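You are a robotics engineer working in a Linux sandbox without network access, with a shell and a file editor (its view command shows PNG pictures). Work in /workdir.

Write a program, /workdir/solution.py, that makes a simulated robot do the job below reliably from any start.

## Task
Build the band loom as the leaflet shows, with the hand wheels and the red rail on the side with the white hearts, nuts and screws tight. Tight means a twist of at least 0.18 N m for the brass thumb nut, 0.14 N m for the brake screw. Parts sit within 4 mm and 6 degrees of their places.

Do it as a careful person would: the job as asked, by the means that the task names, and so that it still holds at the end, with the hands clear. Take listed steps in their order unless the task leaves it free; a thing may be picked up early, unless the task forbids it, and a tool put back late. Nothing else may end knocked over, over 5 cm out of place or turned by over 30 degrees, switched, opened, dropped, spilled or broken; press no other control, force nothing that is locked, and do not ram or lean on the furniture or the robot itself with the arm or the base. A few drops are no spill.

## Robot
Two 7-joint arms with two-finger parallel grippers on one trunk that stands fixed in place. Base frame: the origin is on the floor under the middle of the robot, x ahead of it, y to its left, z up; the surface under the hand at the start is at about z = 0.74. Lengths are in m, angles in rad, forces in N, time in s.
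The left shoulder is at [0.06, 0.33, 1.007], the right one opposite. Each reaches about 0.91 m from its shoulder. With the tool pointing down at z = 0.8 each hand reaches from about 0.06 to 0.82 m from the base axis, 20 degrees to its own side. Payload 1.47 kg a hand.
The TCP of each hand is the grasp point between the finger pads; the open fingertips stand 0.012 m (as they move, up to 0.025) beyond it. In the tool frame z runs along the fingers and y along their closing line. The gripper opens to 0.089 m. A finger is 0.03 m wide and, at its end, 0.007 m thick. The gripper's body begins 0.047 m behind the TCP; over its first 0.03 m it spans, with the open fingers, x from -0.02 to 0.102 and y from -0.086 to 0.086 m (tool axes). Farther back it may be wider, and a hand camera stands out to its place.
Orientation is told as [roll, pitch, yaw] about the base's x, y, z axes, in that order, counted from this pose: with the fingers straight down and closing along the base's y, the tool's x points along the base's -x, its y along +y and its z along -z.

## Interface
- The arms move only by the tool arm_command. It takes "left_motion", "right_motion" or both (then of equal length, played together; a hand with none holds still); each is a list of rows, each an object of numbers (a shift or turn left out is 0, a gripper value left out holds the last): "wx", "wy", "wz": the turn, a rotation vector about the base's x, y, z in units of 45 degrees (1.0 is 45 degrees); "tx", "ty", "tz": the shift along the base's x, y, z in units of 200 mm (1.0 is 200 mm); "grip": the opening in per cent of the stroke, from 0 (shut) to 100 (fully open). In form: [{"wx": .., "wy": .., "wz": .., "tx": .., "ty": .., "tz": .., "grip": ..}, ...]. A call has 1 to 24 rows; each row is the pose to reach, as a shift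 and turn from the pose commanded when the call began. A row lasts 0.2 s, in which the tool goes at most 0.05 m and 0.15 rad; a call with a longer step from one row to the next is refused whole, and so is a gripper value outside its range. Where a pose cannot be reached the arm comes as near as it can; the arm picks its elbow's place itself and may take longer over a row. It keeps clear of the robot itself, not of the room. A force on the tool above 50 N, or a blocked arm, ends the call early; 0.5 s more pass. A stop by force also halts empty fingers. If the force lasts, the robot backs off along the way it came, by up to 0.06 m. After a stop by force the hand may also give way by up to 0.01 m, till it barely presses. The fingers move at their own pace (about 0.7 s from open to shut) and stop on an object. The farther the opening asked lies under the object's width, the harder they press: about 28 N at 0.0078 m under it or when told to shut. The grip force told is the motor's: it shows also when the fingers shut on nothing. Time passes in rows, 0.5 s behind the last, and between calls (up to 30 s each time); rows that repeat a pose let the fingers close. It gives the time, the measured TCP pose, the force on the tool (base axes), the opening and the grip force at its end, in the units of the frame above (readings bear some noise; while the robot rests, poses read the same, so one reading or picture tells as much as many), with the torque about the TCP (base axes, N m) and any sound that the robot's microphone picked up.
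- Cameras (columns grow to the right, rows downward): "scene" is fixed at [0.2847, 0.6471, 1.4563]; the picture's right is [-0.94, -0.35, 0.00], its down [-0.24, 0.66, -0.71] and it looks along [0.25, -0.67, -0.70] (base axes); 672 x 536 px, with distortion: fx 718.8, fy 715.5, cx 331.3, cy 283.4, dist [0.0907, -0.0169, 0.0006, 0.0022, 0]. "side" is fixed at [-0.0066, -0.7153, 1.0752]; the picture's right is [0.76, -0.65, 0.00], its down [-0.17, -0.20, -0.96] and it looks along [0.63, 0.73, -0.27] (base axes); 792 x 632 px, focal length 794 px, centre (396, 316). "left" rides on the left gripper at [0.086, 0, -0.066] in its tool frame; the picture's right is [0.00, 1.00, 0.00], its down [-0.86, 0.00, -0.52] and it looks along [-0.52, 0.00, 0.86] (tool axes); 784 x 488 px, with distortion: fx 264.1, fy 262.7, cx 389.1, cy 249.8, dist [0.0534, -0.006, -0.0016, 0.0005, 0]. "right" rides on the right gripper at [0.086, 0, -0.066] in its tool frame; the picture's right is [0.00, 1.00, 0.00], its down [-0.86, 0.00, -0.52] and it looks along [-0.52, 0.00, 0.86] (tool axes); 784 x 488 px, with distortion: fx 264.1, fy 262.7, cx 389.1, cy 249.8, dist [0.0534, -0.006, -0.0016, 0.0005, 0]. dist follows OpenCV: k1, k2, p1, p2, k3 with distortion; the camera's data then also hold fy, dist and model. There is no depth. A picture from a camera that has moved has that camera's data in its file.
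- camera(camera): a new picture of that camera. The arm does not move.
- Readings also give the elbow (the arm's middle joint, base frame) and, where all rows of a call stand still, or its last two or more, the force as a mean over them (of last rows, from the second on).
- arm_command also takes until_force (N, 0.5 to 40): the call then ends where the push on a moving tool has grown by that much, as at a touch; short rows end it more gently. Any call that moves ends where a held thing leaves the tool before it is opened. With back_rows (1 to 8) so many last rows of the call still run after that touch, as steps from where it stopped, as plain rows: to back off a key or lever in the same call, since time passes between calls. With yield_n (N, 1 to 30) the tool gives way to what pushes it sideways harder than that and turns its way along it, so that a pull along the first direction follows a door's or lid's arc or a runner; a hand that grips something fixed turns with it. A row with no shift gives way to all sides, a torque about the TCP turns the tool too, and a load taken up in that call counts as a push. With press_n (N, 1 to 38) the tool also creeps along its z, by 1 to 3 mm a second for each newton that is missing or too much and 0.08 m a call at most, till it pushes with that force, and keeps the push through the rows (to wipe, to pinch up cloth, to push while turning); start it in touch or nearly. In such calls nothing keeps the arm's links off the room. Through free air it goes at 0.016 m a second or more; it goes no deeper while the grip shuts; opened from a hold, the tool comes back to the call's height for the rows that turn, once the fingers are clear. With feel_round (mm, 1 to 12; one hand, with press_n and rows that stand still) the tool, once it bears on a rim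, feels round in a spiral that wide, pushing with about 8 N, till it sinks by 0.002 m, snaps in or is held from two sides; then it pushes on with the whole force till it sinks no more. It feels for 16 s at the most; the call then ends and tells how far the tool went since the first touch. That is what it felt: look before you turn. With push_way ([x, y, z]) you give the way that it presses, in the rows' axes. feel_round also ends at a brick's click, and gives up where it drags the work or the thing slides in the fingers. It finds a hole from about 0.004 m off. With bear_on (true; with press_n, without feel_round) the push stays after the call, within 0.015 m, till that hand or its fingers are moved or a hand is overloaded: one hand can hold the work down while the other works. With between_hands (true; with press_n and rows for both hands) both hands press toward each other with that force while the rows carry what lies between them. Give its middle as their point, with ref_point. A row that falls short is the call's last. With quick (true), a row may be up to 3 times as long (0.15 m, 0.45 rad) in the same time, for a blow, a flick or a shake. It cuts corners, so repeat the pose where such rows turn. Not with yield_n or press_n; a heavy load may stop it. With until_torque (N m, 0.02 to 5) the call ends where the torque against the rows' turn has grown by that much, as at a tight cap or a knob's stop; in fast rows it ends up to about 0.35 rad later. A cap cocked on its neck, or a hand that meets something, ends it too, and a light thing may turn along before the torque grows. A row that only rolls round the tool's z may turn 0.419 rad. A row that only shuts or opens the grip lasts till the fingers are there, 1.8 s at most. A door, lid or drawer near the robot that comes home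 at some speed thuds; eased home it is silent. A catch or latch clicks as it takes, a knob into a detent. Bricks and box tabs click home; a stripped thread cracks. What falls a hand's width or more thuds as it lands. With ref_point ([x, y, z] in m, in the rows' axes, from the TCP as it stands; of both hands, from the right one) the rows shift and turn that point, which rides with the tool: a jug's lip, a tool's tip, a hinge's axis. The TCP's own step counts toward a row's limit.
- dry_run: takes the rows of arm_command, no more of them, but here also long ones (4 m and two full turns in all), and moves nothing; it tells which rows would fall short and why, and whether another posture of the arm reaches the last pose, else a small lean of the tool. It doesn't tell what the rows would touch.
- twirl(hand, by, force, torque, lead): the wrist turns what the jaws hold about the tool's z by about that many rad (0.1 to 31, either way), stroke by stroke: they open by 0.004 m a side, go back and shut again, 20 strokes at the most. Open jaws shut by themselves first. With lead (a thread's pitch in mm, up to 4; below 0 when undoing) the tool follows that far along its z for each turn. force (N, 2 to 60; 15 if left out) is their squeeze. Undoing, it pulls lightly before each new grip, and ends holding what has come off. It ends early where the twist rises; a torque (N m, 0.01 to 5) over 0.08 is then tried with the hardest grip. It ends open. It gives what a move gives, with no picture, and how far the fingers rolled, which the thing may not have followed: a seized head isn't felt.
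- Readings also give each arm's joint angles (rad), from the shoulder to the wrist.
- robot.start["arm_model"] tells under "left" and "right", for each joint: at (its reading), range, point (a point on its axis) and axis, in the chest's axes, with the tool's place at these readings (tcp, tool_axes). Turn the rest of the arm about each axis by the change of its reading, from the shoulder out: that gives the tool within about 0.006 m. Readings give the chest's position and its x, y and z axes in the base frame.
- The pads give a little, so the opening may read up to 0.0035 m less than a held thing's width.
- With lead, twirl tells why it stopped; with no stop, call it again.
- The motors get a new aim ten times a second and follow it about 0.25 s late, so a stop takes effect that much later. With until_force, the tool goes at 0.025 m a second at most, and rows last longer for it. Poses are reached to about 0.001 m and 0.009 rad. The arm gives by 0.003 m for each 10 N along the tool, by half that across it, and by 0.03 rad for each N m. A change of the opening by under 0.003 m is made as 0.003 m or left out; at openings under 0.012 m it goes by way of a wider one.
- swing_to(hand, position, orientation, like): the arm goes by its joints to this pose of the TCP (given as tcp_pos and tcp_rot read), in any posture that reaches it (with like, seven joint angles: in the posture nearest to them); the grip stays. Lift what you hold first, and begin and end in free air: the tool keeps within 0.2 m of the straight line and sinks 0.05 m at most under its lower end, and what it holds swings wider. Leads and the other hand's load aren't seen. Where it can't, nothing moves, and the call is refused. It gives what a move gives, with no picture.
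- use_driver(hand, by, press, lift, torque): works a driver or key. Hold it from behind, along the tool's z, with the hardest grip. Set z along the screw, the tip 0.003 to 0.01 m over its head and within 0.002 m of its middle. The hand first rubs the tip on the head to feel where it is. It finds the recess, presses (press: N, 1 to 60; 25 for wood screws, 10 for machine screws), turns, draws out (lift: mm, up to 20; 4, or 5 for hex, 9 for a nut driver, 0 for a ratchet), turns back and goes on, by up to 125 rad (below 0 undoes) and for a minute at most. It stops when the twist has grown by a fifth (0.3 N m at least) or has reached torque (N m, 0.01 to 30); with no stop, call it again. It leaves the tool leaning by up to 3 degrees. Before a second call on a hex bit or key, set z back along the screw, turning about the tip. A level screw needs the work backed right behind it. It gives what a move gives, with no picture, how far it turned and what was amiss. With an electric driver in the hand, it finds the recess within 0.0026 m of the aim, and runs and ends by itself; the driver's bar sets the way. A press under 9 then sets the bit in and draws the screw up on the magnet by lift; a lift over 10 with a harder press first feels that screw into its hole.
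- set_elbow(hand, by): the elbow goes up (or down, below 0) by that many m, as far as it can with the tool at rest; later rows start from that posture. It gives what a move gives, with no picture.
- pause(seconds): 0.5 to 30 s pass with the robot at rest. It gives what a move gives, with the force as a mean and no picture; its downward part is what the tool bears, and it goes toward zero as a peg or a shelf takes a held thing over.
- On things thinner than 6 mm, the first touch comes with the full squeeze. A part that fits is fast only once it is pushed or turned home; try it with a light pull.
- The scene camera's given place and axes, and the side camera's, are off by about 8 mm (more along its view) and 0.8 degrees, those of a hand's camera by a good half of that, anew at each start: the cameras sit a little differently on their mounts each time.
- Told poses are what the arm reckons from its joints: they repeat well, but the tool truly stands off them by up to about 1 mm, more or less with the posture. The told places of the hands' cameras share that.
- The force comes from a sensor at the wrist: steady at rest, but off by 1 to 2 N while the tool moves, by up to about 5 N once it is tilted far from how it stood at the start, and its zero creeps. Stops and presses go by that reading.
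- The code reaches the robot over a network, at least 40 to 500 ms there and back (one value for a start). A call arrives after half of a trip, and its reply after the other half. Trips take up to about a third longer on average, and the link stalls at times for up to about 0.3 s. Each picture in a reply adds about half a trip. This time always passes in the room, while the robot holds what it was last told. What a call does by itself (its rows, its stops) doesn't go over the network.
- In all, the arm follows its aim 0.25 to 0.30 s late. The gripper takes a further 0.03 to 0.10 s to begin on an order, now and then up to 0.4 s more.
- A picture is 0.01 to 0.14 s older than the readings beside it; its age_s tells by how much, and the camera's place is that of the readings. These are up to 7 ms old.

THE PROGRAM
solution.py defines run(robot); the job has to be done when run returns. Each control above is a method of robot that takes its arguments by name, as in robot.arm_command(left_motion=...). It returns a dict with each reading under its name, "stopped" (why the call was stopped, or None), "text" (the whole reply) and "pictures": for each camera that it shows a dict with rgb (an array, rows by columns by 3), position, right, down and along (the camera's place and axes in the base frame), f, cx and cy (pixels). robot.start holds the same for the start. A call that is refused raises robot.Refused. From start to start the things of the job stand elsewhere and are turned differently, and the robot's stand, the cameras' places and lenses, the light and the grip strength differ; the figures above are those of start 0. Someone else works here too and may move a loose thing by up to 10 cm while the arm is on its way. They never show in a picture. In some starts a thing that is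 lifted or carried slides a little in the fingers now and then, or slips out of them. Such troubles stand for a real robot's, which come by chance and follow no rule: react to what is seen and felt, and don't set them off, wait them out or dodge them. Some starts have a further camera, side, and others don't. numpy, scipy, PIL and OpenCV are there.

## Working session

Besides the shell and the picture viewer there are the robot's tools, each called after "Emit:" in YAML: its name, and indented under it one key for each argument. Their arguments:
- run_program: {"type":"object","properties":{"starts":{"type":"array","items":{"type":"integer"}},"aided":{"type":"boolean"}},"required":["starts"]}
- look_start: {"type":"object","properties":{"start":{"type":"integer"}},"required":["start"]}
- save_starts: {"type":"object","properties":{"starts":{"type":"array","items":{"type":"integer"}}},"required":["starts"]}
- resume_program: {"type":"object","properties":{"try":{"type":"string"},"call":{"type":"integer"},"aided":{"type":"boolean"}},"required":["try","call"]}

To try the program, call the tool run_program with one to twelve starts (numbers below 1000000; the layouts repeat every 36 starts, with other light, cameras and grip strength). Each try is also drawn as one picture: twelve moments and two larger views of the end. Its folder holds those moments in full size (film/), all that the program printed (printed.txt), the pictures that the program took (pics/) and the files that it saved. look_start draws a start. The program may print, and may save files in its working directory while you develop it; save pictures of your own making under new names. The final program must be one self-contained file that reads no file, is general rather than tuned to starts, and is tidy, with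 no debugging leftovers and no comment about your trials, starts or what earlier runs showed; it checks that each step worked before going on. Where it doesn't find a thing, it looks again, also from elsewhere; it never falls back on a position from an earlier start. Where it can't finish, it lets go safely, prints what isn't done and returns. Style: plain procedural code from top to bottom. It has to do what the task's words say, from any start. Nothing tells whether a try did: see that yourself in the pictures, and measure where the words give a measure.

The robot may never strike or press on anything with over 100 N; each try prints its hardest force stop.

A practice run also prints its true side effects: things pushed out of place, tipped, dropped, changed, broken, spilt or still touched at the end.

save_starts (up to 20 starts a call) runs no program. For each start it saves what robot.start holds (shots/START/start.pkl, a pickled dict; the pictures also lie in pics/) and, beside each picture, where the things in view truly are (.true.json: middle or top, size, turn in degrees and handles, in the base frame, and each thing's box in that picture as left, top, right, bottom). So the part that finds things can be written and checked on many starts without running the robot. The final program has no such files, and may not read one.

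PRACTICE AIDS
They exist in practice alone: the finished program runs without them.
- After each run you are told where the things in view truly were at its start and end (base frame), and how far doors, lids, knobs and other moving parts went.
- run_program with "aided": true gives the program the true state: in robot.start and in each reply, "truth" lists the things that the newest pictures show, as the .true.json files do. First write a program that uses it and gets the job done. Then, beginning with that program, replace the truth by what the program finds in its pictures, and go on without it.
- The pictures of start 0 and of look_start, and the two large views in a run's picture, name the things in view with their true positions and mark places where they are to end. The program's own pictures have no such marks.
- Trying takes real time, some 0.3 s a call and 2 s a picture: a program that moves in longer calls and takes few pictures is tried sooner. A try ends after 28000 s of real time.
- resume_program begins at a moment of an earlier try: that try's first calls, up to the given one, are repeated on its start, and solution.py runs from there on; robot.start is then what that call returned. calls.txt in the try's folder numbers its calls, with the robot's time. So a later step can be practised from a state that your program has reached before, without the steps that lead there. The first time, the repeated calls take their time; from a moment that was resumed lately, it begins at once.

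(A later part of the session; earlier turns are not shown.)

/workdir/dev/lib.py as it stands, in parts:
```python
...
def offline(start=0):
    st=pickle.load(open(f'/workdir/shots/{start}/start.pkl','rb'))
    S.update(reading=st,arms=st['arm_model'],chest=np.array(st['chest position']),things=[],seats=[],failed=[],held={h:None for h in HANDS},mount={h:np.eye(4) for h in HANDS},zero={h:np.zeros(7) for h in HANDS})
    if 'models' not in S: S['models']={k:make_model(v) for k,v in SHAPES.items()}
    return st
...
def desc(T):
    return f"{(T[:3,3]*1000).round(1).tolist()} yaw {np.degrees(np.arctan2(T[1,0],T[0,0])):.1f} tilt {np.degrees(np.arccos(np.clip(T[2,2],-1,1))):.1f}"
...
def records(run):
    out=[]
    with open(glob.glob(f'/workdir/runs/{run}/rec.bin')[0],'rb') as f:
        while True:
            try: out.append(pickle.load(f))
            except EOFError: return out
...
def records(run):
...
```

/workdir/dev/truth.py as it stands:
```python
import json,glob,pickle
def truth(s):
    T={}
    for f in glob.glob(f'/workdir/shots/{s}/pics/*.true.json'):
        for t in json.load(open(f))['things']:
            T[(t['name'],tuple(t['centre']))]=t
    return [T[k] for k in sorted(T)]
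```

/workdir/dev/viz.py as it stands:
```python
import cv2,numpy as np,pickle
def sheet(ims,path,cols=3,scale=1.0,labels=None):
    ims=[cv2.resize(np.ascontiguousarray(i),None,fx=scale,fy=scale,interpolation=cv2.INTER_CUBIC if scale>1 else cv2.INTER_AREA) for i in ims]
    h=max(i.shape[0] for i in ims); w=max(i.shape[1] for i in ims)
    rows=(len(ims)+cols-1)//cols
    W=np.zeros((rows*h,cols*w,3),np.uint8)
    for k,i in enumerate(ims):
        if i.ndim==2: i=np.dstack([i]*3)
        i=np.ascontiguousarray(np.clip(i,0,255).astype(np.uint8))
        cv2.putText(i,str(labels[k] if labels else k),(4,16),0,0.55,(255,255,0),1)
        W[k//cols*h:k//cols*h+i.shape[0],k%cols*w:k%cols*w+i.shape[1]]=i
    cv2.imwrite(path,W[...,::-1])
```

```bash
cd /workdir; cat src/h_handle.py
```

```text
# ---------------------------------------------------------------- keeping track

def seated():
    return [seat["part"] for seat in S["seats"] if seat["part"]]


def claim(thing):
    """Notes the seat in which a thing sits, or on whose thread it stands."""
    model = S["models"][thing["kind"]]
    for seat in empty_seats(thing["kind"]):
        goal = spot_pose(seat)
        x, y, z = thing["pose"][:3, 3] - goal[:3, 3]
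        z -= np.clip(z, -THREAD * bool(seat["torque"]), 0)
        angle = angles_to(model, thing["pose"][:3, :3], goal[None, :3, :3])[0]
        leeway = 3 if seat["turned"] > 6 else 1
        if length(np.array([x, y, z])) < 3 * MM * leeway and angle < np.clip(0.2 / model["radius"], 1.5, 8) * leeway:
            seat["part"] = thing


def covered(thing):
    """Whether a part lies on this one, or did when it was last seen."""
    boxes = placed_boxes(S["models"][thing["kind"]], shifted(thing["pose"], 0.01 * Z))
    parts = [(part["kind"], part["pose"]) for part in seated()]
    parts += [(part["kind"], part["last"]) for part in lost(S["things"])]
    return any(gaps(boxes, placed_boxes(S["models"][kind], T)).min() < -2 * MM
               for kind, T in parts if T[2, 3] > thing["pose"][2, 3] + 5 * MM)


def loose(things):
    return [thing for thing in things if not any(thing is part for part in seated())]


def shift_loom(T):
    """Gives the base a new pose, and with it the parts in their seats."""
    base = every("base")[0]
    back, base["pose"] = inverse(base["pose"]), levelled(T, BASE_Z)
    for part in seated():
        part["pose"] = base["pose"] @ back @ part["pose"]


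def refit(thing, views, others):
    """Fits a resting thing anew in close views; gives how well and how fully it shows there, and its pose."""
    kind = thing["kind"]
    flat = laid_flat(S["models"][kind], thing["pose"])
    give = 0.002 if flat is not None and length(step_between(flat, thing["pose"])[3:]) < 0.02 else 0.02
    spread = (0.002, 0.002, give / 20, give, give, 0.05)
    T = fit_pose(kind, thing["pose"], views, others, (6, 4, 3, 2, 1.5, 1.5), spread)
    return *agreement(kind, T, views, others), T


def follow_loom(views, held=()):
    """Measures the base anew, for the work may have dragged it; tells how well it shows."""
    base, fits = every("base")[0], []
    model, others, start = S["models"]["base"], known([base]) + list(held), base["pose"]
    x, y, angle = (a.ravel() for a in np.meshgrid(np.arange(-24, 25, 2), np.arange(-24, 25, 2), np.arange(-6, 7)))
    tries, scores = start @ pose(np.c_[x, y, 0 * x] * MM, turn(Z, angle)), np.zeros(len(x))
    for view in views:
        edges = shown_edges(model, start, view, others)[::2]
        if len(edges):
            scores += len(edges) * outline_match(model, tries, prepared(view, "blue", ()), 2 * MM, edges)[1]
    for T, bonus in ((start, 0.03), (tries[np.argmax(scores)], 0)):
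        shift_loom(T)
        score, count, T = refit(base, views, others)
        fits.append((score * (count > 0.05) + bonus, T))
    score, T = max(fits, key=lambda fit: fit[0])
    log("loom", np.round([fit[0] for fit in fits], 2), (step_between(start, T) * 1000)[[0, 1, 5]].round(1))
    shift_loom(T if score > SURE else start)
    return score


def lose(thing):
    """Notes that a thing is not known to be where it was."""
    thing.update(last=thing["pose"], pose=None)
    for seat in S["seats"]:
        if seat["part"] is thing:
            seat["part"] = None


def check_round(views, things):
    """Makes sure that those of the things that are near by are where they were."""
    missing = []
    for thing in things:
        near = [view for view in views if length(view["camera"][:3, 3] - thing["pose"][:3, 3]) < 0.32]
        if near and thing["kind"] not in ("mat", "leaflet", "base"):
            score, count, T = refit(thing, near, known([thing]))
            moved = len(near) > 1 and length(T[:3, 3] - thing["pose"][:3, 3]) > (3 + thing.get("doubts", 0)) * MM
            log("   round", thing["kind"], round(score, 2), round(count, 2), (step_between(thing["pose"], T) * 1000).round(1)) if count > 0.5 and score < 0.45 or len(views) > 1 and not loose([thing]) else None
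            if count > 0.5 and (moved or score < 0.28 - 0.14 * thing.get("doubts", 0)):
                missing.append(thing)
    for thing in missing:
        lose(thing)
    if missing:
        raise Trouble(f"the {missing[0]['kind']} does not show where it was")


def find_again(thing):
    """Looks for a thing at its last place, then round it, then everywhere."""
    last = thing["last"][:3, 3].copy()
    views = look_closer(last, 3, 0.2 + S["models"][thing["kind"]]["size"] / 3)
    find([thing], views, last, 0.012, 0.45 - 0.05 * thing.get("doubts", 0), True)
    if thing["pose"] is None and not seek([thing], views, last, 0.14):
        if thing["kind"] not in GRIPS:
            S["things"] = [other for other in S["things"] if other is not thing]
            return
        seek_everywhere([thing], views, 1)
    stayed = length(thing["pose"][:3, 3] - thing["last"][:3, 3]) < 4 * MM
    thing.update(doubts=thing.get("doubts", 0) + 1 if stayed else 0, views=None)
    claim(thing)
    if thing["doubts"] > 1:
        check_round(views, loose(known([thing])))
    log("found again", thing["kind"], desc(thing["pose"]), round(thing["merit"], 2), stayed, "loose" if loose([thing]) else "seated")


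def check_loom():
    """Looks at the loom from several sides, follows it if it was moved, and checks the parts that may have left it."""
    base = every("base")[0]
    views = look_closer(on_base(0, 0, 20), 3, 0.24)
    if follow_loom(views) < SURE:
        things, S["things"] = S["things"], [thing for thing in S["things"] if thing["kind"] == "mat"]
        fits = [c for c in candidates("base", views, base["pose"][:3, 3], 0.13, False, 2) if c["merit"] > 0.25]
        S["things"] = things
        if fits:
            shift_loom(aligned(S["models"]["base"], base["pose"], max(fits, key=lambda c: c["merit"])["pose"]))
            follow_loom(views)
    parts = [seat["part"] for seat in S["seats"] if seat["part"] and not (seat["torque"] and seat["tight"])]
    check_round(views, [part for part in parts if not covered(part)])


def locate(spot, view, held=()):
    """Measures in a picture what a spot is on; tells whether that shows."""
    under = spot["on"]
    if under["kind"] == "mat":
        return True
    if follow_loom([view], held) < SURE and under["kind"] == "base":
        return False
    if under["kind"] != "base":
        score, _, T = refit(under, [view], known([under]) + list(held))
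        log("ref", round(score, 2), (step_between(under["pose"], T) * 1000).round(1))
        if score < LIKELY:
            return False
        under["pose"] = T
    return True


# ---------------------------------------------------------------- picking up and setting down

def reach_in(hand, tool):
    """Goes the last stretch along the fingers; tells whether they got there without meeting anything."""
    rows = [backed(tool, d * MM) for d in (10, 7.5, 5, 2.5, 0)]
    stopped = move(hand, backed(tool, 0.04), rest=1) or move(hand, rows, until_force=4)
    return not stopped or length(step_between(tool, tool_pose(hand))[:3]) < 3 * MM


def back_off(hand, gap):
    grip(hand, gap)
    move(hand, backed(tool_pose(hand), APPROACH), pace=0.4, rest=1)


def pick_up(way):
    """Looks at the part from close by, grips it and lifts it."""
    hand, thing, gap = way["hand"], way["thing"], way["width"] + way["play"]
    travel(hand, backed(way["take"], APPROACH), gap)
    view = take_view(hand)
    score, _, T = refit(thing, [view], known([thing]))
    step = step_between(thing["pose"], T)
    log("pick", thing["kind"], round(score, 2), (step * 1000).round(1), desc(T))
    if score < 0.48 - 0.12 * thing.get("doubts", 0) or length(step[:3]) > 5 * MM * (1 + thing.get("doubts", 0)):
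        lose(thing)
        raise Trouble(f"the {thing['kind']} does not show where it was")
    tool, thing["pose"] = T @ inverse(thing["pose"]) @ way["take"], T
    check_round([view], loose(known([thing])))
    depth, reached = depth_of(thing), reach_in(hand, tool)
    if reached:
        grip(hand, 0)
    lose(thing)
    if not reached or not -2.8 * MM < finger_gap(hand) - way["width"] < 1.2 * MM:
        S["failed"].append((hand, way["take"]))
        back_off(hand, gap)
        raise Trouble(f"the {thing['kind']} was not gripped as planned")
    off = apply(inverse(tool_pose(hand)), tool[:3, 3]) * [1, 0, 1]
    thing.update(in_hand=pose(off) @ inverse(way["grip"]), width=finger_gap(hand), doubts=0)
    S["held"][hand] = thing
    if move(hand, shifted(tool_pose(hand), Z * (depth + HOVER)), pace=0.3, until_force=7):
        let_go(hand, gap)
        lose(thing)
        raise Trouble(f"the {thing['kind']} could not be lifted")


def see_in_hand(hand, view, doubt=0.1):
    """Measures how the part sits between the fingers; a slide has to fit better than no slide by the doubt."""
    thing, tool, others = S["held"][hand], view["tool"], known()
    kind, start, view = thing["kind"], view["tool"] @ thing["in_hand"], dict(view, gap=view["gap"] + 3 * MM)
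    model, level = S["models"][kind], unit(np.cross(tool[:3, 1], Z))
    axes = np.stack([level, tool[:3, 1], np.cross(level, tool[:3, 1])], 1)
    pad = pose(apply(tool, Z * (tip_reach(thing["width"]) - 6 * MM)), axes)
    expected = len(shown_edges(model, start, view, others))

    def fit(shift, angle, spread, doubt):
        guess = pad @ pose(np.array(shift) * MM, turn(Y, angle)) @ inverse(pad) @ start
        T = fit_pose(kind, guess, [view], others, (5, 4, 3, 2), (7e-4, 1e-3, spread[0], 0.003, spread[1], 0.003), axes)
        aside, across, rise, _, angle, _ = step_between(np.eye(4), inverse(pad) @ T @ inverse(start) @ pad)
        shown = min(len(shown_edges(model, T, view, others)) / max(expected, 1), 1)
        cost = doubt * (2 if -rise < 2 * MM and abs(angle) < 0.1 else 1) + 15 * abs(aside) + max(-4 * rise, 30 * rise)
        cost += (0.35 + (9 if model["round"] else 3) * doubt) * abs(angle)
        return agreement(kind, T, [view], others)[0] * shown - cost, across / MM, T

    fits = [fit((aside, across, 0), 0, (15e-5, 0.002), 0) for aside in (-1.5, 0, 1.5) for across in (-1.5, 0, 1.5)]
    across = max(fits, key=lambda fit: fit[0])[1]
    fits += [fit((0, across, -drop), angle, (0.004, 0.04), doubt)
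             for drop in (-3, 0, 3, 6, 10, 15) for angle in (0, -6, 6, -13, 13, -22, 22)]
    worth, _, T = max(fits, key=lambda fit: fit[0])
    log("in hand", *[f"{f[0]:.2f} {(step_between(np.eye(4), inverse(pad) @ f[2] @ inverse(start) @ pad) * 1000)[[0, 1, 2, 4]].round(1)}" for f in (max(fits[:9], key=lambda fit: fit[0]), max(fits[9:], key=lambda fit: fit[0]))], "SLID" * bool(worth > max(f[0] for f in fits[:9])))
    if worth > 0.22:
        thing["in_hand"] = inverse(tool) @ T
    return worth


def line_up(way, doubt):
    """Holds the part over its spot and measures both in one picture; gives the tool pose that seats it."""
    hand, thing, spot, tool = way["hand"], way["thing"], way["spot"], way["put"]
    model, checked = S["models"][thing["kind"]], False
    for _ in range(5):
        tool = aligned(model, tool @ thing["in_hand"], spot_pose(spot)) @ inverse(thing["in_hand"])
        if length(step_between(tool, way["put"]) * np.repeat([1, 0.05], 3)) > 5 * MM and np.isinf(efforts(
                tool[None], way["width"], PLAY / 2, spot["depth"], obstacles())[HANDS.index(hand), 0]):
            raise Trouble(f"the {thing['kind']} has slid too far in the fingers")
        travel(hand, shifted(tool, Z * (spot["depth"] + HOVER)))
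        view = take_view(hand)
        see_in_hand(hand, view, doubt)
        if not locate(spot, view, [dict(thing, pose=view["tool"] @ thing["in_hand"])]) and not checked:
            check_loom()
            checked = True
            continue
        better = aligned(model, tool @ thing["in_hand"], spot_pose(spot)) @ inverse(thing["in_hand"])
        step = step_between(tool, better)
        if length(step[:3]) < 4 * MM and length(step[3:]) < 0.07:
            return better
    raise Trouble(f"the {thing['kind']} could not be lined up")


def sink(hand, goal, level=np.inf):
    """Lowers the tool gently onto a pose till it bears; below the level, it makes sure that it didn't just graze."""
    while True:
        rises = np.arange(tool_pose(hand)[2, 3] - goal[2, 3], 0, -1.25 * MM)[1:]
        stopped = move(hand, shifted(goal, np.outer(np.r_[rises, 0], Z)), until_force=4)
        if not stopped or tool_pose(hand)[2, 3] > level - 0.7 * MM:
            return
        level = tool_pose(hand)[2, 3]


def lower(hand, tool, depth, patience):
    """Lowers the part into its seat; tells how much too high it ends.

    Where it meets a rim, it is lifted a little and tried at the likeliest place that has not failed yet,
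    and rather on the side to which the rim pushes it.
    """
    across = unit(tool[:3, 1] * [1, 1, 0])
    grid = np.stack(np.meshgrid(np.arange(-16, 17), np.arange(-12, 13)), 2) * 0.2
    prior, shifts = np.exp(-length(grid / [0.8, 0.6])), MM * grid @ [np.cross(Z, across), across]
    aim, lift, level, tries, unloaded = tool, depth + HOVER, np.inf, 0, contact_force(hand)
    while True:
        move(hand, [pose([*tool_pose(hand)[:2, 3], tool[2, 3] + lift], tool[:3, :3]), shifted(aim, lift * Z)], rest=1)
        sink(hand, shifted(aim, -5 * MM * Z), tool[2, 3] + level)
        here, push = tool_pose(hand)[:3, 3], (contact_force(hand) - unloaded)[:2]
        left, tries = here[2] - tool[2, 3], tries - 1
        log("left", round(left * 1000, 1), "aim, at", (np.array([np.cross(Z, across), across]) @ np.c_[aim[:3, 3] - tool[:3, 3], here - tool[:3, 3]] * 1000).T.ravel().round(1), "push", (np.array([np.cross(Z, across), across])[:, :2] @ push).round(1))
        if left < level - 3 * MM:
            level, aims, chances, tries = left, shifted(aim, shifts), prior, 6 if left < SLACK else patience
        if left < 2 * MM or not tries:
            return left
        away = aims[..., :2, 3] - here[:2]
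        chances = chances * (1 - 0.85 * np.exp(-(length(away) / (0.55 * MM)) ** 4))
        chances = chances * (1 - 0.3 * np.exp(-(length(aims[..., :2, 3] - aim[:2, 3]) / (0.4 * MM)) ** 2))
        chances = chances * np.exp(np.clip(length(push) - 1.2, 0, 1) * np.tanh(away @ unit(push) / (0.5 * MM)))
        aim, lift = aims.reshape(-1, 4, 4)[np.argmax(cv2.GaussianBlur(chances, (0, 0), 2))], left + 2.5 * MM


def let_go(hand, gap):
    thing = S["held"][hand]
    thing["pose"], S["held"][hand] = tool_pose(hand) @ thing["in_hand"], None
    back_off(hand, gap)


def set_down(way):
    """Sets the held part in its spot, lets go, and sees that it stays there.

    A toppled post that will not enter its pit is taken to be on its head.  A screw may roll or tip on the mat,
    and a part that is put aside may have sat askew in the fingers, so these have to be found anew.
    """
    hand, thing, spot, left = way["hand"], way["thing"], way["spot"], 0
    for doubt in (0.1, 0.03):
        tool = line_up(way, doubt)
        if spot["depth"]:
            left = lower(hand, tool, spot["depth"], 10 if thing.get("toppled") else 32)
        else:
            sink(hand, shifted(tool, -0.015 * Z))
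        if left < SLACK:
            break
        move(hand, shifted(tool_pose(hand), Z * (spot["depth"] + HOVER - left)), pace=0.2)
    else:
        if thing.get("toppled") and left < 0.02:
            thing["in_hand"] = thing["in_hand"] @ pose(R=turn(Y, 180))
        raise Trouble(f"the {thing['kind']} did not go in")
    let_go(hand, way["width"] + way["play"])
    view = take_view(hand)
    shown = locate(spot, view, [thing])
    thing["pose"] = aligned(S["models"][thing["kind"]], thing["pose"], spot_pose(spot))
    score, _, T = refit(thing, [view], known([thing]))
    step = step_between(thing["pose"], T)
    log("placed", round(score, 2), (step * 1000).round(1))
    if "torque" in spot:
        spot.update(tight=not spot["torque"], turned=0)
    if not shown or left > 3 * MM or score < 0.35 or length(step[:3]) > 2.5 * MM or length(step[3:]) > 0.08:
        lose(thing)
        raise Trouble(f"the {thing['kind']} needs a second look")
    if spot["on"]["kind"] == "mat" or "rail" in thing["kind"]:
        thing["pose"] = T
    claim(thing)
    if spot["on"]["kind"] == "mat" and (thing["kind"] == "screw" or "take" not in way):
        lose(thing)
    check_round([view], loose(known([thing])))


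def put_aside(hand):
    """Sets the held part down on the mat or back in its holder; failing that, on what is under it."""
    thing, mat, around = S["held"][hand], every("mat")[0], obstacles()
    see_in_hand(hand, take_view(hand))
    grips = dict(tools=inverse(thing["in_hand"])[None], widths=np.array([thing["width"]]))
    spots = stopovers(thing, around)
    if thing["kind"] in HOLDERS and any(length(holder["pose"][:2, 3] - thing["last"][:2, 3]) < 0.01
                                        for holder in every(HOLDERS[thing["kind"]])):
        spots.append(make_spot(mat, inverse(mat["pose"]) @ thing["last"], 0.018))
    here, ways = tool_pose(hand), []
    for spot in spots:
        costs, tools = holds(thing["kind"], spot, around, grips, np.array([True]), PLAY / 2)
        cost, put = costs[HANDS.index(hand), 0], tools[HANDS.index(hand), 0]
        cost += 3 * length(put[:3, 3] - here[:3, 3]) - 100 * spot["depth"]
        ways.append(dict(cost=cost, hand=hand, thing=thing, spot=spot, put=put, width=thing["width"], play=PLAY / 2))
    ways.sort(key=lambda way: way["cost"])
    for way in [way for way in ways if way["cost"] < 99][:2]:
        try:
            return set_down(way)
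        except Trouble:
            if not S["held"][hand]:
                raise
    if ways:
        here = tool_pose(hand)
        travel(hand, pose([*spot_pose(ways[0]["spot"])[:2, 3], max(here[2, 3], CRUISE_Z + 0.048)], here[:3, :3]))
    let_down(hand)


def let_down(hand):
    """Lowers the held part till it bears on whatever is under it, and lets go."""
    thing = S["held"][hand]
    sink(hand, shifted(tool_pose(hand), Z * (TABLE_Z - tool_pose(hand)[2, 3])))
    let_go(hand, thing["width"] + PLAY)
    lose(thing)


def push_free(thing):
    """Pushes a part that can't be gripped where it lies into the open, with shut fingers."""
    lose(thing)
    thing["doubts"] = 1
    way = way_out(thing)
    hand, tool = way["hand"], way["tool"]
    S["failed"].append((hand, tool))
    travel(hand, backed(tool, APPROACH), 0)
    reached = reach_in(hand, tool)
    if reached and way["on_top"]:
        sink(hand, shifted(tool, -8 * MM * Z))
        move(hand, shifted(tool_pose(hand), way["shift"]), pace=0.05, press_n=4, push_way=[0, 0, -1])
    elif reached:
        move(hand, shifted(tool, way["shift"]), pace=0.2, until_force=5)
        move(hand, shifted(tool_pose(hand), -4 * MM * unit(way["shift"])))
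    back_off(hand, 0)


def free_up(thing):
    """Looks again at a part that no way leads from; if it does lie so, lifts or else pushes it into the open."""
    if not thing.get("doubts"):
        return lose(thing)
    way = any_grip(thing)
    if way["cost"] > 99 or thing["doubts"] > 4:
        return push_free(thing)
    pick_up(way)
    put_aside(way["hand"])


def fasten(seat):
    """Grips a nut or screw that stands on its thread from above, and turns it till it is tight."""
    thing, kind = seat["part"], seat["kind"]
    radius, underside = S["models"][kind]["drums"][0, :2]
    gap, rise = 2 * radius + PLAY, underside + 2 * MM + tip_reach(2 * radius) - THREAD
    tools = pose(spot_pose(seat)[:3, 3] + rise * Z, turn(Z, np.arange(0, 360, 15)) @ TOOL_AT_ZERO)
    costs = efforts(tools, 2 * radius, PLAY, HOVER, obstacles([thing]))
    k, g = np.unravel_index(np.argmin(costs), costs.shape)
    if np.isinf(costs[k, g]):
        raise Blocked(f"the {kind} can't be reached from above")
    hand = HANDS[k]
    travel(hand, backed(tools[g], APPROACH), gap)
    on_thread(seat, take_view(hand))
    home, stopped = pose(spot_pose(seat)[:3, 3] + rise * Z, tools[g, :3, :3]), None
    if not reach_in(hand, backed(home, THREAD - thread_run(seat))):
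        stopped = "the fingers met something"
        S["failed"].append((hand, tools[g]))
    for _ in range(0 if stopped else 4):
        reply = command("twirl", hand=hand, by=15, lead=PITCH / MM, torque=seat["torque"])
        stopped, seat["turned"] = reply["stopped"], seat["turned"] + abs(reply["fingers rolled"])
        if stopped:
            break
        if tool_pose(hand)[2, 3] < home[2, 3] + 0.5 * MM:
            move(hand, backed(tool_pose(hand), 2.5 * MM))
    back_off(hand, gap)
    log("turned", seat["turned"])
    drop = on_thread(seat, take_view(hand))
    if "torque" not in str(stopped) or max(drop, thread_run(seat)) < 0.75 * THREAD:
        lose(thing)
        raise Trouble(f"the {kind} is not tight: {stopped}")
    seat["tight"] = True
    thing["pose"] = aligned(S["models"][kind], thing["pose"], shifted(spot_pose(seat), -THREAD * Z))


def thread_run(seat):
    """How far the turns made so far should have taken a nut or screw down its thread."""
    return min(seat["turned"] * PITCH / (2 * np.pi), THREAD)


def on_thread(seat, view):
    """Makes sure that a nut or screw is on its thread, and measures how far down it is."""
    thing, kind = seat["part"], seat["kind"]
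    shown, axis, others = locate(seat, view), spot_pose(seat), known([thing])
    spread = (4e-4, 4e-4, 0.004, 0.01, 0.01, 1e-4)
    fits = [fit_pose(kind, shifted(axis, -drop * Z), [view], others, spread=spread)
            for drop in np.arange(0, 1.1 * THREAD, THREAD / 2)]
    score, T = max(((agreement(kind, T, [view], others)[0], T) for T in fits), key=lambda fit: fit[0])
    log("on thread", round(score, 2), (step_between(axis, T) * 1000).round(1), desc(T))
    thing["pose"] = shifted(axis, -thread_run(seat) * Z)
    if score * (shown or thing.get("doubts", 0) > 0) < 0.3 - 0.1 * thing.get("doubts", 0):
        lose(thing)
        raise Trouble(f"the {kind} does not show on its thread")
    return axis[2, 3] - T[2, 3]
```

```bash
cd /workdir; cat src/i_task.py; cat dev/stress.py; cat dev/fl.sh; cat dev/lib.py; ls runs | tail -30
```

```text
# ---------------------------------------------------------------- the loom

def seats():
    """The leaflet's steps 2 to 9: where each part goes, how far it slides in, and the twist that makes it tight."""
    base, rail = every("base")[0], every("red rail")[0]
    along, across = turn(Z, 90), turn(Y, 90)
    rows = [("notched post", base, (x, y, 18), along, 16, 0) for y in (-110, 110) for x in (68, -68)]
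    rows += [("grooved post", base, (x, 0, 18), turn(Z, -90 * np.sign(x)), 105, 0) for x in (59, -59)]
    rows += [("warp beam", base, (0, 110, 38), across, 20, 0), ("cloth beam", base, (0, -110, 38), across, 20, 0)]
    rows += [("red rail", base, (-68, 0, 55), along, 37, 0), ("blue rail", base, (68, 0, 55), along, 37, 0)]
    rows += [("washer", base, (x, 0, 68), along, 25, 0) for x in (68, -68)]
    rows += [("nut", base, (x, 0, 85), along, 11, 0.26) for x in (68, -68)]
    rows += [("screw", rail, (x, 0, 11), along, 14, 0.2) for x in (110, -110)]
    rows += [("heddle", base, (0, 0, 45), along, 53, 0)]
    return [make_spot(on, pose(np.array(at) * MM, R), depth * MM, kind=kind, torque=torque,
                      part=None, tight=not torque, turned=0, mishaps=0)
            for kind, on, at, R, depth, torque in rows]


def undone():
    return [seat for seat in S["seats"] if not (seat["part"] and seat["tight"])]


def recover():
    """Empties the hands and finds what is missing, after a look at the loom if it may have been pushed."""
    missing = [thing["last"][:3, 3] for thing in lost(S["things"])]
    if any(S["held"].values()) or (missing and covers("base", np.array(missing), 0.02).any()):
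        check_loom()
    for hand in HANDS:
        if S["held"][hand]:
            put_aside(hand)
    for thing in lost(S["things"]):
        find_again(thing)


def work_on(seat):
    """Makes one move toward a seat: tightens its part, brings one to it, or sets one down for a better grip."""
    if seat["part"]:
        return fasten(seat)
    parts = loose(every(seat["kind"]))
    way = plan(parts, seat)
    if way["cost"] > 99 or way["thing"].get("doubts", 0) > 4:
        free_up(way["thing"] if way["cost"] < 99 else min(parts, key=lambda p: (p.get("doubts", 0), p["merit"])))
        raise Blocked(f"no way to grip the {seat['kind']} was found")
    log("PLAN", seat["kind"], way["hand"], round(way["cost"], 1), "final" if way["spot"] is seat else "stop")
    end = way["take"]
    try:
        pick_up(way)
        end = way["put"]
        set_down(way)
    except Trouble as trouble:
        if isinstance(trouble, Blocked) or S["held"][way["hand"]]:
            S["failed"].append((way["hand"], end))
        raise


def build():
    """Takes the leaflet's steps in their order, and after a mishap goes on from how things then stand."""
    for _ in range(120):
        try:
            recover()
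            if not undone():
                check_loom()
                return
            checkpoint(undone()[0]["kind"])
            work_on(undone()[0])
        except (Trouble, S["robot"].Refused) as trouble:
            say("Trying again:", trouble)
            log("TROUBLE", trouble)
            seat = (undone() or S["seats"][-1:])[0]
            seat["mishaps"] += 1
            if seat["mishaps"] > 14:
                raise
    raise Trouble("there were too many moves")


def clear_hands():
    """Sets down what is still held, and takes both hands away from the work."""
    for hand in HANDS:
        for step in (put_aside, let_down, park):
            try:
                if S["held"][hand] or step is park:
                    step(hand)
            except (Trouble, S["robot"].Refused) as trouble:
                print("While clearing the hands:", trouble)


def run(robot):
    try:
        set_up(robot)
        find_parts(look_round())
        S["seats"] = seats()
        build()
    except Exception as trouble:
        print(f"Giving up ({type(trouble).__name__}):", trouble)
    clear_hands()
    left = [seat["kind"] for seat in undone()] if S["seats"] else ["all parts"]
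    print("Not done: " + ", ".join(left) if left else "The loom is built.")

# practice harness: drops by opening the fingers
import os
RNG=np.random.default_rng(int.from_bytes(os.urandom(4),'little')); DROPS={}
CHANCE={'notched post':(0.06,1),'grooved post':(0.1,1),'warp beam':(0.25,1),'cloth beam':(0.25,1),'red rail':(0.3,1),'blue rail':(0.3,1),'washer':(0.4,2),'nut':(0.4,2),'screw':(0.3,2),'heddle':(0.9,3)}
_logged=command; CARRY=[False]; BEGUN={}
def command(control,**k):
    h='left' if 'left_motion' in k else 'right'; held=S['held'][h]; rows=k.get(h+'_motion')
    if CARRY[0] and held and rows and len(rows)>=5 and len(k)==1 and max(np.hypot(r['tx'],r['ty']) for r in rows)>0.2:
        p,most=CHANCE[held['kind']]
        if DROPS.get(held['kind'],0)<most and RNG.random()<p:
            DROPS[held['kind']]=DROPS.get(held['kind'],0)+1; i=int(RNG.integers(1,len(rows)))
            log('DROP',held['kind'],i,len(rows)); BEGUN.clear()
            for seat in S['seats']: seat['mishaps']=0
            _logged(control,**{h+'_motion':rows[:i]+[dict(rows[i],grip=min(100,100*(held['width']+0.014)/FULL_GAP))]})
            r=_logged(control,**{h+'_motion':[dict(grip=0)]})
            t=S['robot'].camera(camera='scene').get('truth') or []; NC[0]+=1
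            log('FELL',[(q['centre'],q.get('tilt'),q.get('yaw')) for q in t if held['kind'].split()[-1] in q['name']],'base',desc(every('base')[0]['pose']))
            return r
    return _logged(control,**k)
_line_up=line_up
def line_up(way,doubt):
    CARRY[0]='take' in way
    try: return _line_up(way,doubt)
    finally: CARRY[0]=False
def fasten(seat): seat['tight']=True
class Stuck(Exception): pass
_recover=recover
def recover():
    if undone() and S['reading']['time']-BEGUN.setdefault(id(undone()[0]),S['reading']['time'])>800: raise Stuck('too long')
    _recover()
_build=build
def build():
    while undone():
        try: return _build()
        except (Trouble,Stuck) as e:
            seat=undone()[0]; print('FAILED',seat['kind'],round(S['reading']['time']),e); log('FAILED',seat['kind'],e)
            if seat['kind'] not in('washer','nut','screw'): raise
            clear_hands(); gone=[seat]+[q for q in S['seats'] if seat['kind']=='washer' and q['kind']=='nut' and q['at'][0,3]==seat['at'][0,3]]
            S['seats']=[q for q in S['seats'] if not any(q is g for g in gone)]; S['things']=known(); BEGUN.clear()
_clear=clear_hands
def clear_hands(): print('drops',DROPS); _clear()
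#!/bin/bash
grep -v "^\[.*\] #\|have\|checkpoint\|^\[.*\]      \[" /workdir/runs/$1/log.txt | cut -c7-170
"""dev: load the src modules into one namespace"""
import glob,sys,pickle,time,numpy as np,cv2
sys.path.insert(0,'/workdir/dev')
for _f in sorted(glob.glob('/workdir/src/*.py')):
    exec(compile(open(_f).read(),_f,'exec'),globals())
from viz import sheet
np.set_printoptions(precision=4,suppress=True,linewidth=170)
def offline(start=0):
    st=pickle.load(open(f'/workdir/shots/{start}/start.pkl','rb'))
    S.update(reading=st,arms=st['arm_model'],chest=np.array(st['chest position']),things=[],seats=[],failed=[],held={h:None for h in HANDS},mount={h:np.eye(4) for h in HANDS},zero={h:np.zeros(7) for h in HANDS})
    if 'models' not in S: S['models']={k:make_model(v) for k,v in SHAPES.items()}
    return st
def old_views(path,he=None):
    out=[]
    for p in pickle.load(open(path,'rb')):
        h=p['cam']
        if h not in HANDS: continue
        S['reading']=p['reading']
        if he is not None:
            e=np.load(he); S['mount'][h]=pose(e[3:],Rotation.from_rotvec(e[:3]).as_matrix().T)
        out.append(make_view(p,h,tool_pose(h),finger_gap(h)))
    return out
def overlay(view,things,sc=1,crop=None,others=(),size=None,pad=15):
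    im=np.clip(view['rgb'],0,255).astype(np.uint8); lo=np.zeros(2,int)
    H,W=im.shape[:2]
    if crop is not None:
        m=S['models'][crop['kind']]; uv=project(view,apply(crop['pose'],m['edges'][:,:3]))[0]
        lo=np.clip(uv.min(0)-pad,0,[W-10,H-10]).astype(int); hi=np.clip(uv.max(0)+pad,lo+10,[W,H]).astype(int)
        im=im[lo[1]:hi[1],lo[0]:hi[0]]
        if size: sc=size/max(im.shape[:2])
    im=np.ascontiguousarray(cv2.resize(im,None,fx=sc,fy=sc,interpolation=cv2.INTER_CUBIC))
    for t in things:
        if t['pose'] is None: continue
        e=shown_edges(S['models'][t['kind']],t['pose'],view,[o for o in others if o is not t and o['pose'] is not None])
        if not len(e): continue
        for q in (project(view,apply(t['pose'],e[:,:3]))[0]-lo+0.5)*sc-0.5:
            cv2.circle(im,(int(round(q[0])),int(round(q[1]))),1 if sc>1.1 else 0,(255,0,255),-1)
    return im
def desc(T):
    return f"{(T[:3,3]*1000).round(1).tolist()} yaw {np.degrees(np.arctan2(T[1,0],T[0,0])):.1f} tilt {np.degrees(np.arccos(np.clip(T[2,2],-1,1))):.1f}"
def load(run):
    d=pickle.load(open(glob.glob(f'/workdir/runs/{run}*/rec.pkl')[0],'rb')); S['mount']=d['mount']; S['zero']=d['zero']; S['things']=d['things']; return d
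def rview(r):
    p=dict(r['picture']); p['rgb']=cv2.imdecode(p['rgb'],1); return make_view(p,r['hand'],r['tool'],r['levers'],r['gap'])
from truth import truth
NAMES={'wooden washer':'washer','brake rail':'red rail','plain rail':'blue rail','rigid heddle':'heddle','brass thumb nut':'nut','brake screw':'screw'}
def true_list(s): return [dict(t,kind=NAMES.get(t['name'],t['name'])) for t in truth(s%36)]
SURV=['007_start0','007_start5']+[f'008_start{s}' for s in (2,3,6,8,9,12,16,19,21,30)]
def load(run):
    d=pickle.load(open(f'/workdir/runs/{run}/rec.pkl','rb')); S['mount']=d['mount']; S['zero']=d['zero']; S['things']=d['things']; return d
def records(run):
    out=[]
    with open(glob.glob(f'/workdir/runs/{run}/rec.bin')[0],'rb') as f:
        while True:
            try: out.append(pickle.load(f))
            except EOFError: return out
def at(r):
    S['mount']=r['mount']; S['zero']=r['zero']; S['things']=r['things']; return rview(r)
def runs(prefix): 
    import os
    return sorted(os.path.basename(p) for p in glob.glob('/workdir/runs/'+prefix+'*'))
_records=records
def records(run):
    R=_records(run)
    if run.startswith('012'):
        c=pickle.load(open('/workdir/dev/cal012.pkl','rb'))[run]
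        for r in R:
            r['mount'],r['zero']=c['mount'],c['zero']
            for t in r['things']:
                if t['kind']=='base' and t['pose'] is not None: t['pose']=levelled(t['pose'],BASE_Z)
    return R
def surveyed(R): return next(i for i,r in enumerate(R) if sum(t['kind']=='screw' and t['pose'] is not None for t in r['things'])==2)
028_start2042
028_start2043
028_start2045
029_start2042
029_start2045
030_start2042
031_start2045
031_start2046
031_start2048
031_start2049
031_start2050
031_start2051
031_start3001
031_start3008
031_start3015
031_start3022
031_start3029
032_start2051
033_start4000
033_start4003
033_start4006
033_start4009
033_start4012
033_start4015
033_start4018
033_start4021
033_start4024
033_start4027
033_start4031
drops
```

```bash
cd /workdir; bash dev/fl.sh 033_start4006 | head -40; ls runs/033_start4006; cat runs/033_start4006/printed.txt | tail -20; cat dev/rec.py; cat dev/build.py
```

```text
  98] hearts 225.0 99.0
 280] END
calls.txt
film
film.png
log.txt
pics
printed.txt
rec.bin
solution.py
Giving up (Trouble): the cloth beam was not found
drops {}
Not done: all parts
"""dev: logging and recording around the src modules"""
import lib,pickle,time,traceback,numpy as np,cv2,resource
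from lib import S,desc
T0=time.time(); NP=[0]; TRUTH=[None]
def log(*a):
    with open('log.txt','a') as f: print(f"[{time.time()-T0:4.0f} {S['reading']['time'] if 'reading' in S else 0:4.0f}]",*a,file=f)
lib.log=log
lib.say=lambda *a:None
_cmd=lib.command; NC=[0]
def command(control,**k):
    try: r=_cmd(control,**k)
    except Exception as e: log('REFUSED',control,str(e)[:300]); raise
    NC[0]+=1
    if control=='camera':
        h=k['camera']; p=dict(r['pictures'][h]); p['rgb']=cv2.imencode('.png',p['rgb'])[1]; TRUTH[0]=r.get('truth')
        with open('rec.bin','ab') as f: pickle.dump(dict(picture=p,hand=h,tool=lib.joint_state(h)[0],levers=lib.joint_state(h)[1],gap=lib.finger_gap(h),truth=r.get('truth'),call=NC[0],mount=dict(S['mount']),zero=dict(S['zero']),things=[dict(kind=t['kind'],pose=t['pose']) for t in S['things']],held=S['held'][h] and dict(kind=S['held'][h]['kind'],in_hand=S['held'][h]['in_hand'],width=S['held'][h]['width'])),f)
        log(f'#{NC[0]} picture {NP[0]}',h); NP[0]+=1
    else:
        h=k.get('hand') or ('left' if 'left_motion' in k else 'right')
        o={a:b for a,b in k.items() if a not in('hand','left_motion','right_motion','position','orientation','like','push_way')}
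        log(f"#{NC[0]} {control[:5]} {h[0]} n={len(k.get(h+'_motion',[]))} {o or ''} p={np.round(np.array(r[h+'_tcp_pos'])*1000,1).tolist()} r={np.round(np.degrees(r[h+'_tcp_rot'])).astype(int).tolist()} F={r[h+'_contact_force']} gap={r[h+'_finger_gap']*1000:.1f} q357={np.round(r[h+'_joint angles'],1)[[2,4,6]].tolist()} {(r['stopped'] or '').replace('the force on the tool changed by as much as was asked; the commanded pose now lies on the row','touch').split(chr(39)+'s line')[0]}")
        extra=[l for l in r['text'].split('\n') if l and not l.startswith(('left_','right_','chest','time','left joints','right joints','stopped','truth'))]
        if extra: log('    ',extra)
    return r
lib.command=command
lib.desc=desc
def checkpoint(tag=''):
    if S['reading']['time']>4200: raise RuntimeError('dev time cap')
    pickle.dump({k:v for k,v in S.items() if k not in('robot','models')},open(f'state{NC[0]}.pkl','wb')); log(f'=== checkpoint {NC[0]} {tag} {resource.getrusage(0).ru_maxrss>>10}MB cpu {time.process_time():.0f}')
    if NC[0] and not S.get('listed'):
        S['listed']=1
        for t in S['things']: log('  have',t['kind'],desc(t['pose']),round(t.get('merit',0),2))
lib.checkpoint=checkpoint
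def restore(robot,path):
    S.update(pickle.load(open(path,'rb'))); S['robot']=robot; S['reading']=robot.start
    S['models']={k:lib.make_model(v) for k,v in lib.SHAPES.items()}; NC[0]=int(path.split('state')[-1][:-4])
def show_truth(kinds=None):
    for t in (TRUTH[0] or []):
        k=lib.NAMES.get(t['name'],t['name'])
        if kinds is None or k in kinds: log('   truth',k,t['centre'],t.get('yaw'),t.get('tilt'))
def guarded(f,*a):
    try: f(*a)
    except Exception: print(traceback.format_exc()[-900:]); log(traceback.format_exc())
    log('END')
"""build.py final|dev -> /workdir/solution.py"""
import sys,glob,re
src=''.join(open(f).read() for f in sorted(glob.glob('/workdir/src/*.py')))
if sys.argv[1]=='final':
    lines=[l for l in src.split('\n') if not re.match(r'\s*(log|checkpoint)\(',l)]
    src='\n'.join(lines).replace('say(','print(')
    src=re.sub(r'\n+(# -{20})',r'\n\n\n\1',src)
else:
    rec=open('/workdir/dev/rec.py').read().split('\n',1)[1]
    rec=rec.replace('import lib,','import ').replace('from lib import S,desc\n','')
    rec=re.sub(r'^lib\.(\w+)=\1\n','',rec,flags=re.M).replace('lib.','')
    desc=re.search(r'^def desc.*?\n.*?\n',open('/workdir/dev/lib.py').read(),re.M|re.S)[0]
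    src+='\n\n'+desc+rec+'\n_run=run\ndef run(robot): guarded(_run,robot)\n'
open(sys.argv[2] if len(sys.argv)>2 else '/workdir/solution.py','w').write(src)
```

```bash
cd /workdir; cat > dev/z1.py <<'EOF'
from lib import *
import lib
run=sys.argv[1]
offline(0)
R=records(run)
print(len(R))
r=R[-1]
for t in r['things']: print(t['kind'], None if t['pose'] is None else desc(t['pose']))
for r in R:
    for t in r['truth'] or []:
        if 'beam' in t['name']: last=t
seen={}
for r in R:
    for t in r['truth'] or []:
        seen[(t['name'],tuple(np.round(t['centre'],2)))]=t
for k,t in seen.items(): print(k, t['centre'], t.get('yaw'), t.get('tilt'))
EOF
cd dev; python3 z1.py 033_start4006; cat pv.py; cat x7.py | head -30
```

```text
44
base [560.1, -19.9, 772.0] yaw -0.0 tilt 0.0
leaflet [812.6, -140.4, 763.1] yaw 0.9 tilt 29.9
mat [540.0, -19.9, 748.0] yaw -0.1 tilt 0.0
warp beam [569.9, -245.2, 769.9] yaw 0.0 tilt 90.0
cloth beam None
heddle [610.0, -405.1, 795.9] yaw 89.9 tilt 0.0
('notched post', (np.float64(0.74), np.float64(0.01), np.float64(0.77))) [0.742, 0.012, 0.774] 169.0 0
('notched post', (np.float64(0.62), np.float64(0.37), np.float64(0.78))) [0.616, 0.369, 0.782] 15.0 0
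('notched post', (np.float64(0.64), np.float64(0.22), np.float64(0.78))) [0.641, 0.22, 0.782] -30.0 0
('notched post', (np.float64(0.68), np.float64(0.39), np.float64(0.78))) [0.677, 0.387, 0.782] 148.0 0
('grooved post', (np.float64(0.54), np.float64(0.38), np.float64(0.78))) [0.542, 0.376, 0.782] 62.0 0
('wooden washer', (np.float64(0.37), np.float64(0.12), np.float64(0.75))) [0.366, 0.116, 0.752] -125.0 0
('grooved post', (np.float64(0.79), np.float64(0.22), np.float64(0.77))) [0.79, 0.221, 0.774] -121.0 0
('wooden washer', (np.float64(0.55), np.float64(0.25), np.float64(0.75))) [0.547, 0.248, 0.752] 163.0 0
('warp beam', (np.float64(0.56), np.float64(-0.24), np.float64(0.77))) [0.562, -0.245, 0.77] -90.0 90
('cloth beam', (np.float64(0.56), np.float64(-0.32), np.float64(0.77))) [0.562, -0.315, 0.77] -90.0 90
('brake rail', (np.float64(0.42), np.float64(-0.02), np.float64(0.76))) [0.415, -0.02, 0.757] -90.0 0
('plain rail', (np.float64(0.69), np.float64(-0.02), np.float64(0.76))) [0.692, -0.02, 0.757] -90.0 0
('rigid heddle', (np.float64(0.61), np.float64(-0.4), np.float64(0.8))) [0.61, -0.405, 0.796] -90.0 0
('brass thumb nut', (np.float64(0.46), np.float64(0.39), np.float64(0.76))) [0.459, 0.388, 0.755] 15.0 0
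('brass thumb nut', (np.float64(0.58), np.float64(0.17), np.float64(0.76))) [0.58, 0.174, 0.755] -115.0 0
('brake screw', (np.float64(0.44), np.float64(-0.34), np.float64(0.76))) [0.436, -0.339, 0.761] -144.0 90
"""pv.py RUN x y z from to [n]: crops of the program's own pictures round a point"""
import sys,glob,json,cv2,numpy as np
d='/workdir/runs/'+sys.argv[1]; p=np.array(sys.argv[2:5],float); a,b=map(int,sys.argv[5:7]); n=int(sys.argv[7]) if len(sys.argv)>7 else 20
tiles=[]
for j in sorted(glob.glob(d+'/pics/*.json'),key=lambda f:int(f.split('/')[-1].split('_')[0])):
    k=int(j.split('/')[-1].split('_')[0])
    if not a<=k<=b: continue
    c=json.load(open(j)); R=np.array([c['right'],c['down'],c['along']]); l=R@(p-c['position'])
    if l[2]<0.03 or l[2]>0.32: continue
    u,v=l[:2]/l[2]*c['f']+[c['cx'],c['cy']]
    im=cv2.imread(j[:-5]+'.png')
    if not(30<u<im.shape[1]-30 and 30<v<im.shape[0]-30): continue
    r=int(0.065/l[2]*c['f']); t=cv2.resize(cv2.getRectSubPix(im,(2*r,2*r),(u,v)),(260,260),interpolation=cv2.INTER_CUBIC)
    cv2.putText(t,j.split('/')[-1][:-5],(4,14),0,0.5,(0,255,255),1); tiles.append(t)
tiles=tiles[:n]; tiles+=[np.zeros_like(tiles[0])]*(-len(tiles)%5)
cv2.imwrite('/workdir/pics/a.png',np.vstack([np.hstack(tiles[i:i+5]) for i in range(0,len(tiles),5)]))
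"""the new survey on saved pictures"""
from jv import *
for run in sys.argv[1:]:
    offline(); allv=jviews(run,1,75)[:21]; q=list(allv); out=[]; t0=time.time()
    def look(hand,target,count,distance=0.26):
        vs=[q.pop(0) for _ in range(min(count,len(q)))]
        for v in vs: place_view(v)
        return vs
    lib.look=look; lib.log=lambda *a:out.append(str(a))
    if not hasattr(lib,'_fl'): lib._fl=lib.find_leaflet
    def fl(l,v):
        s=lib._fl(l,v); T=l['pose']; out.append('%d views %.2f@%d,%d,%d'%(len(v),s,*(T[:2,3]*1000),np.degrees(np.arctan2(T[1,0],T[0,0])))); return s
    lib.find_leaflet=fl
    views=lib.look_round()
    print(run[4:],*out,desc(every('base')[0]['pose'])[:-9],'%.0f s'%(time.time()-t0),sep=' | ',flush=True)
```

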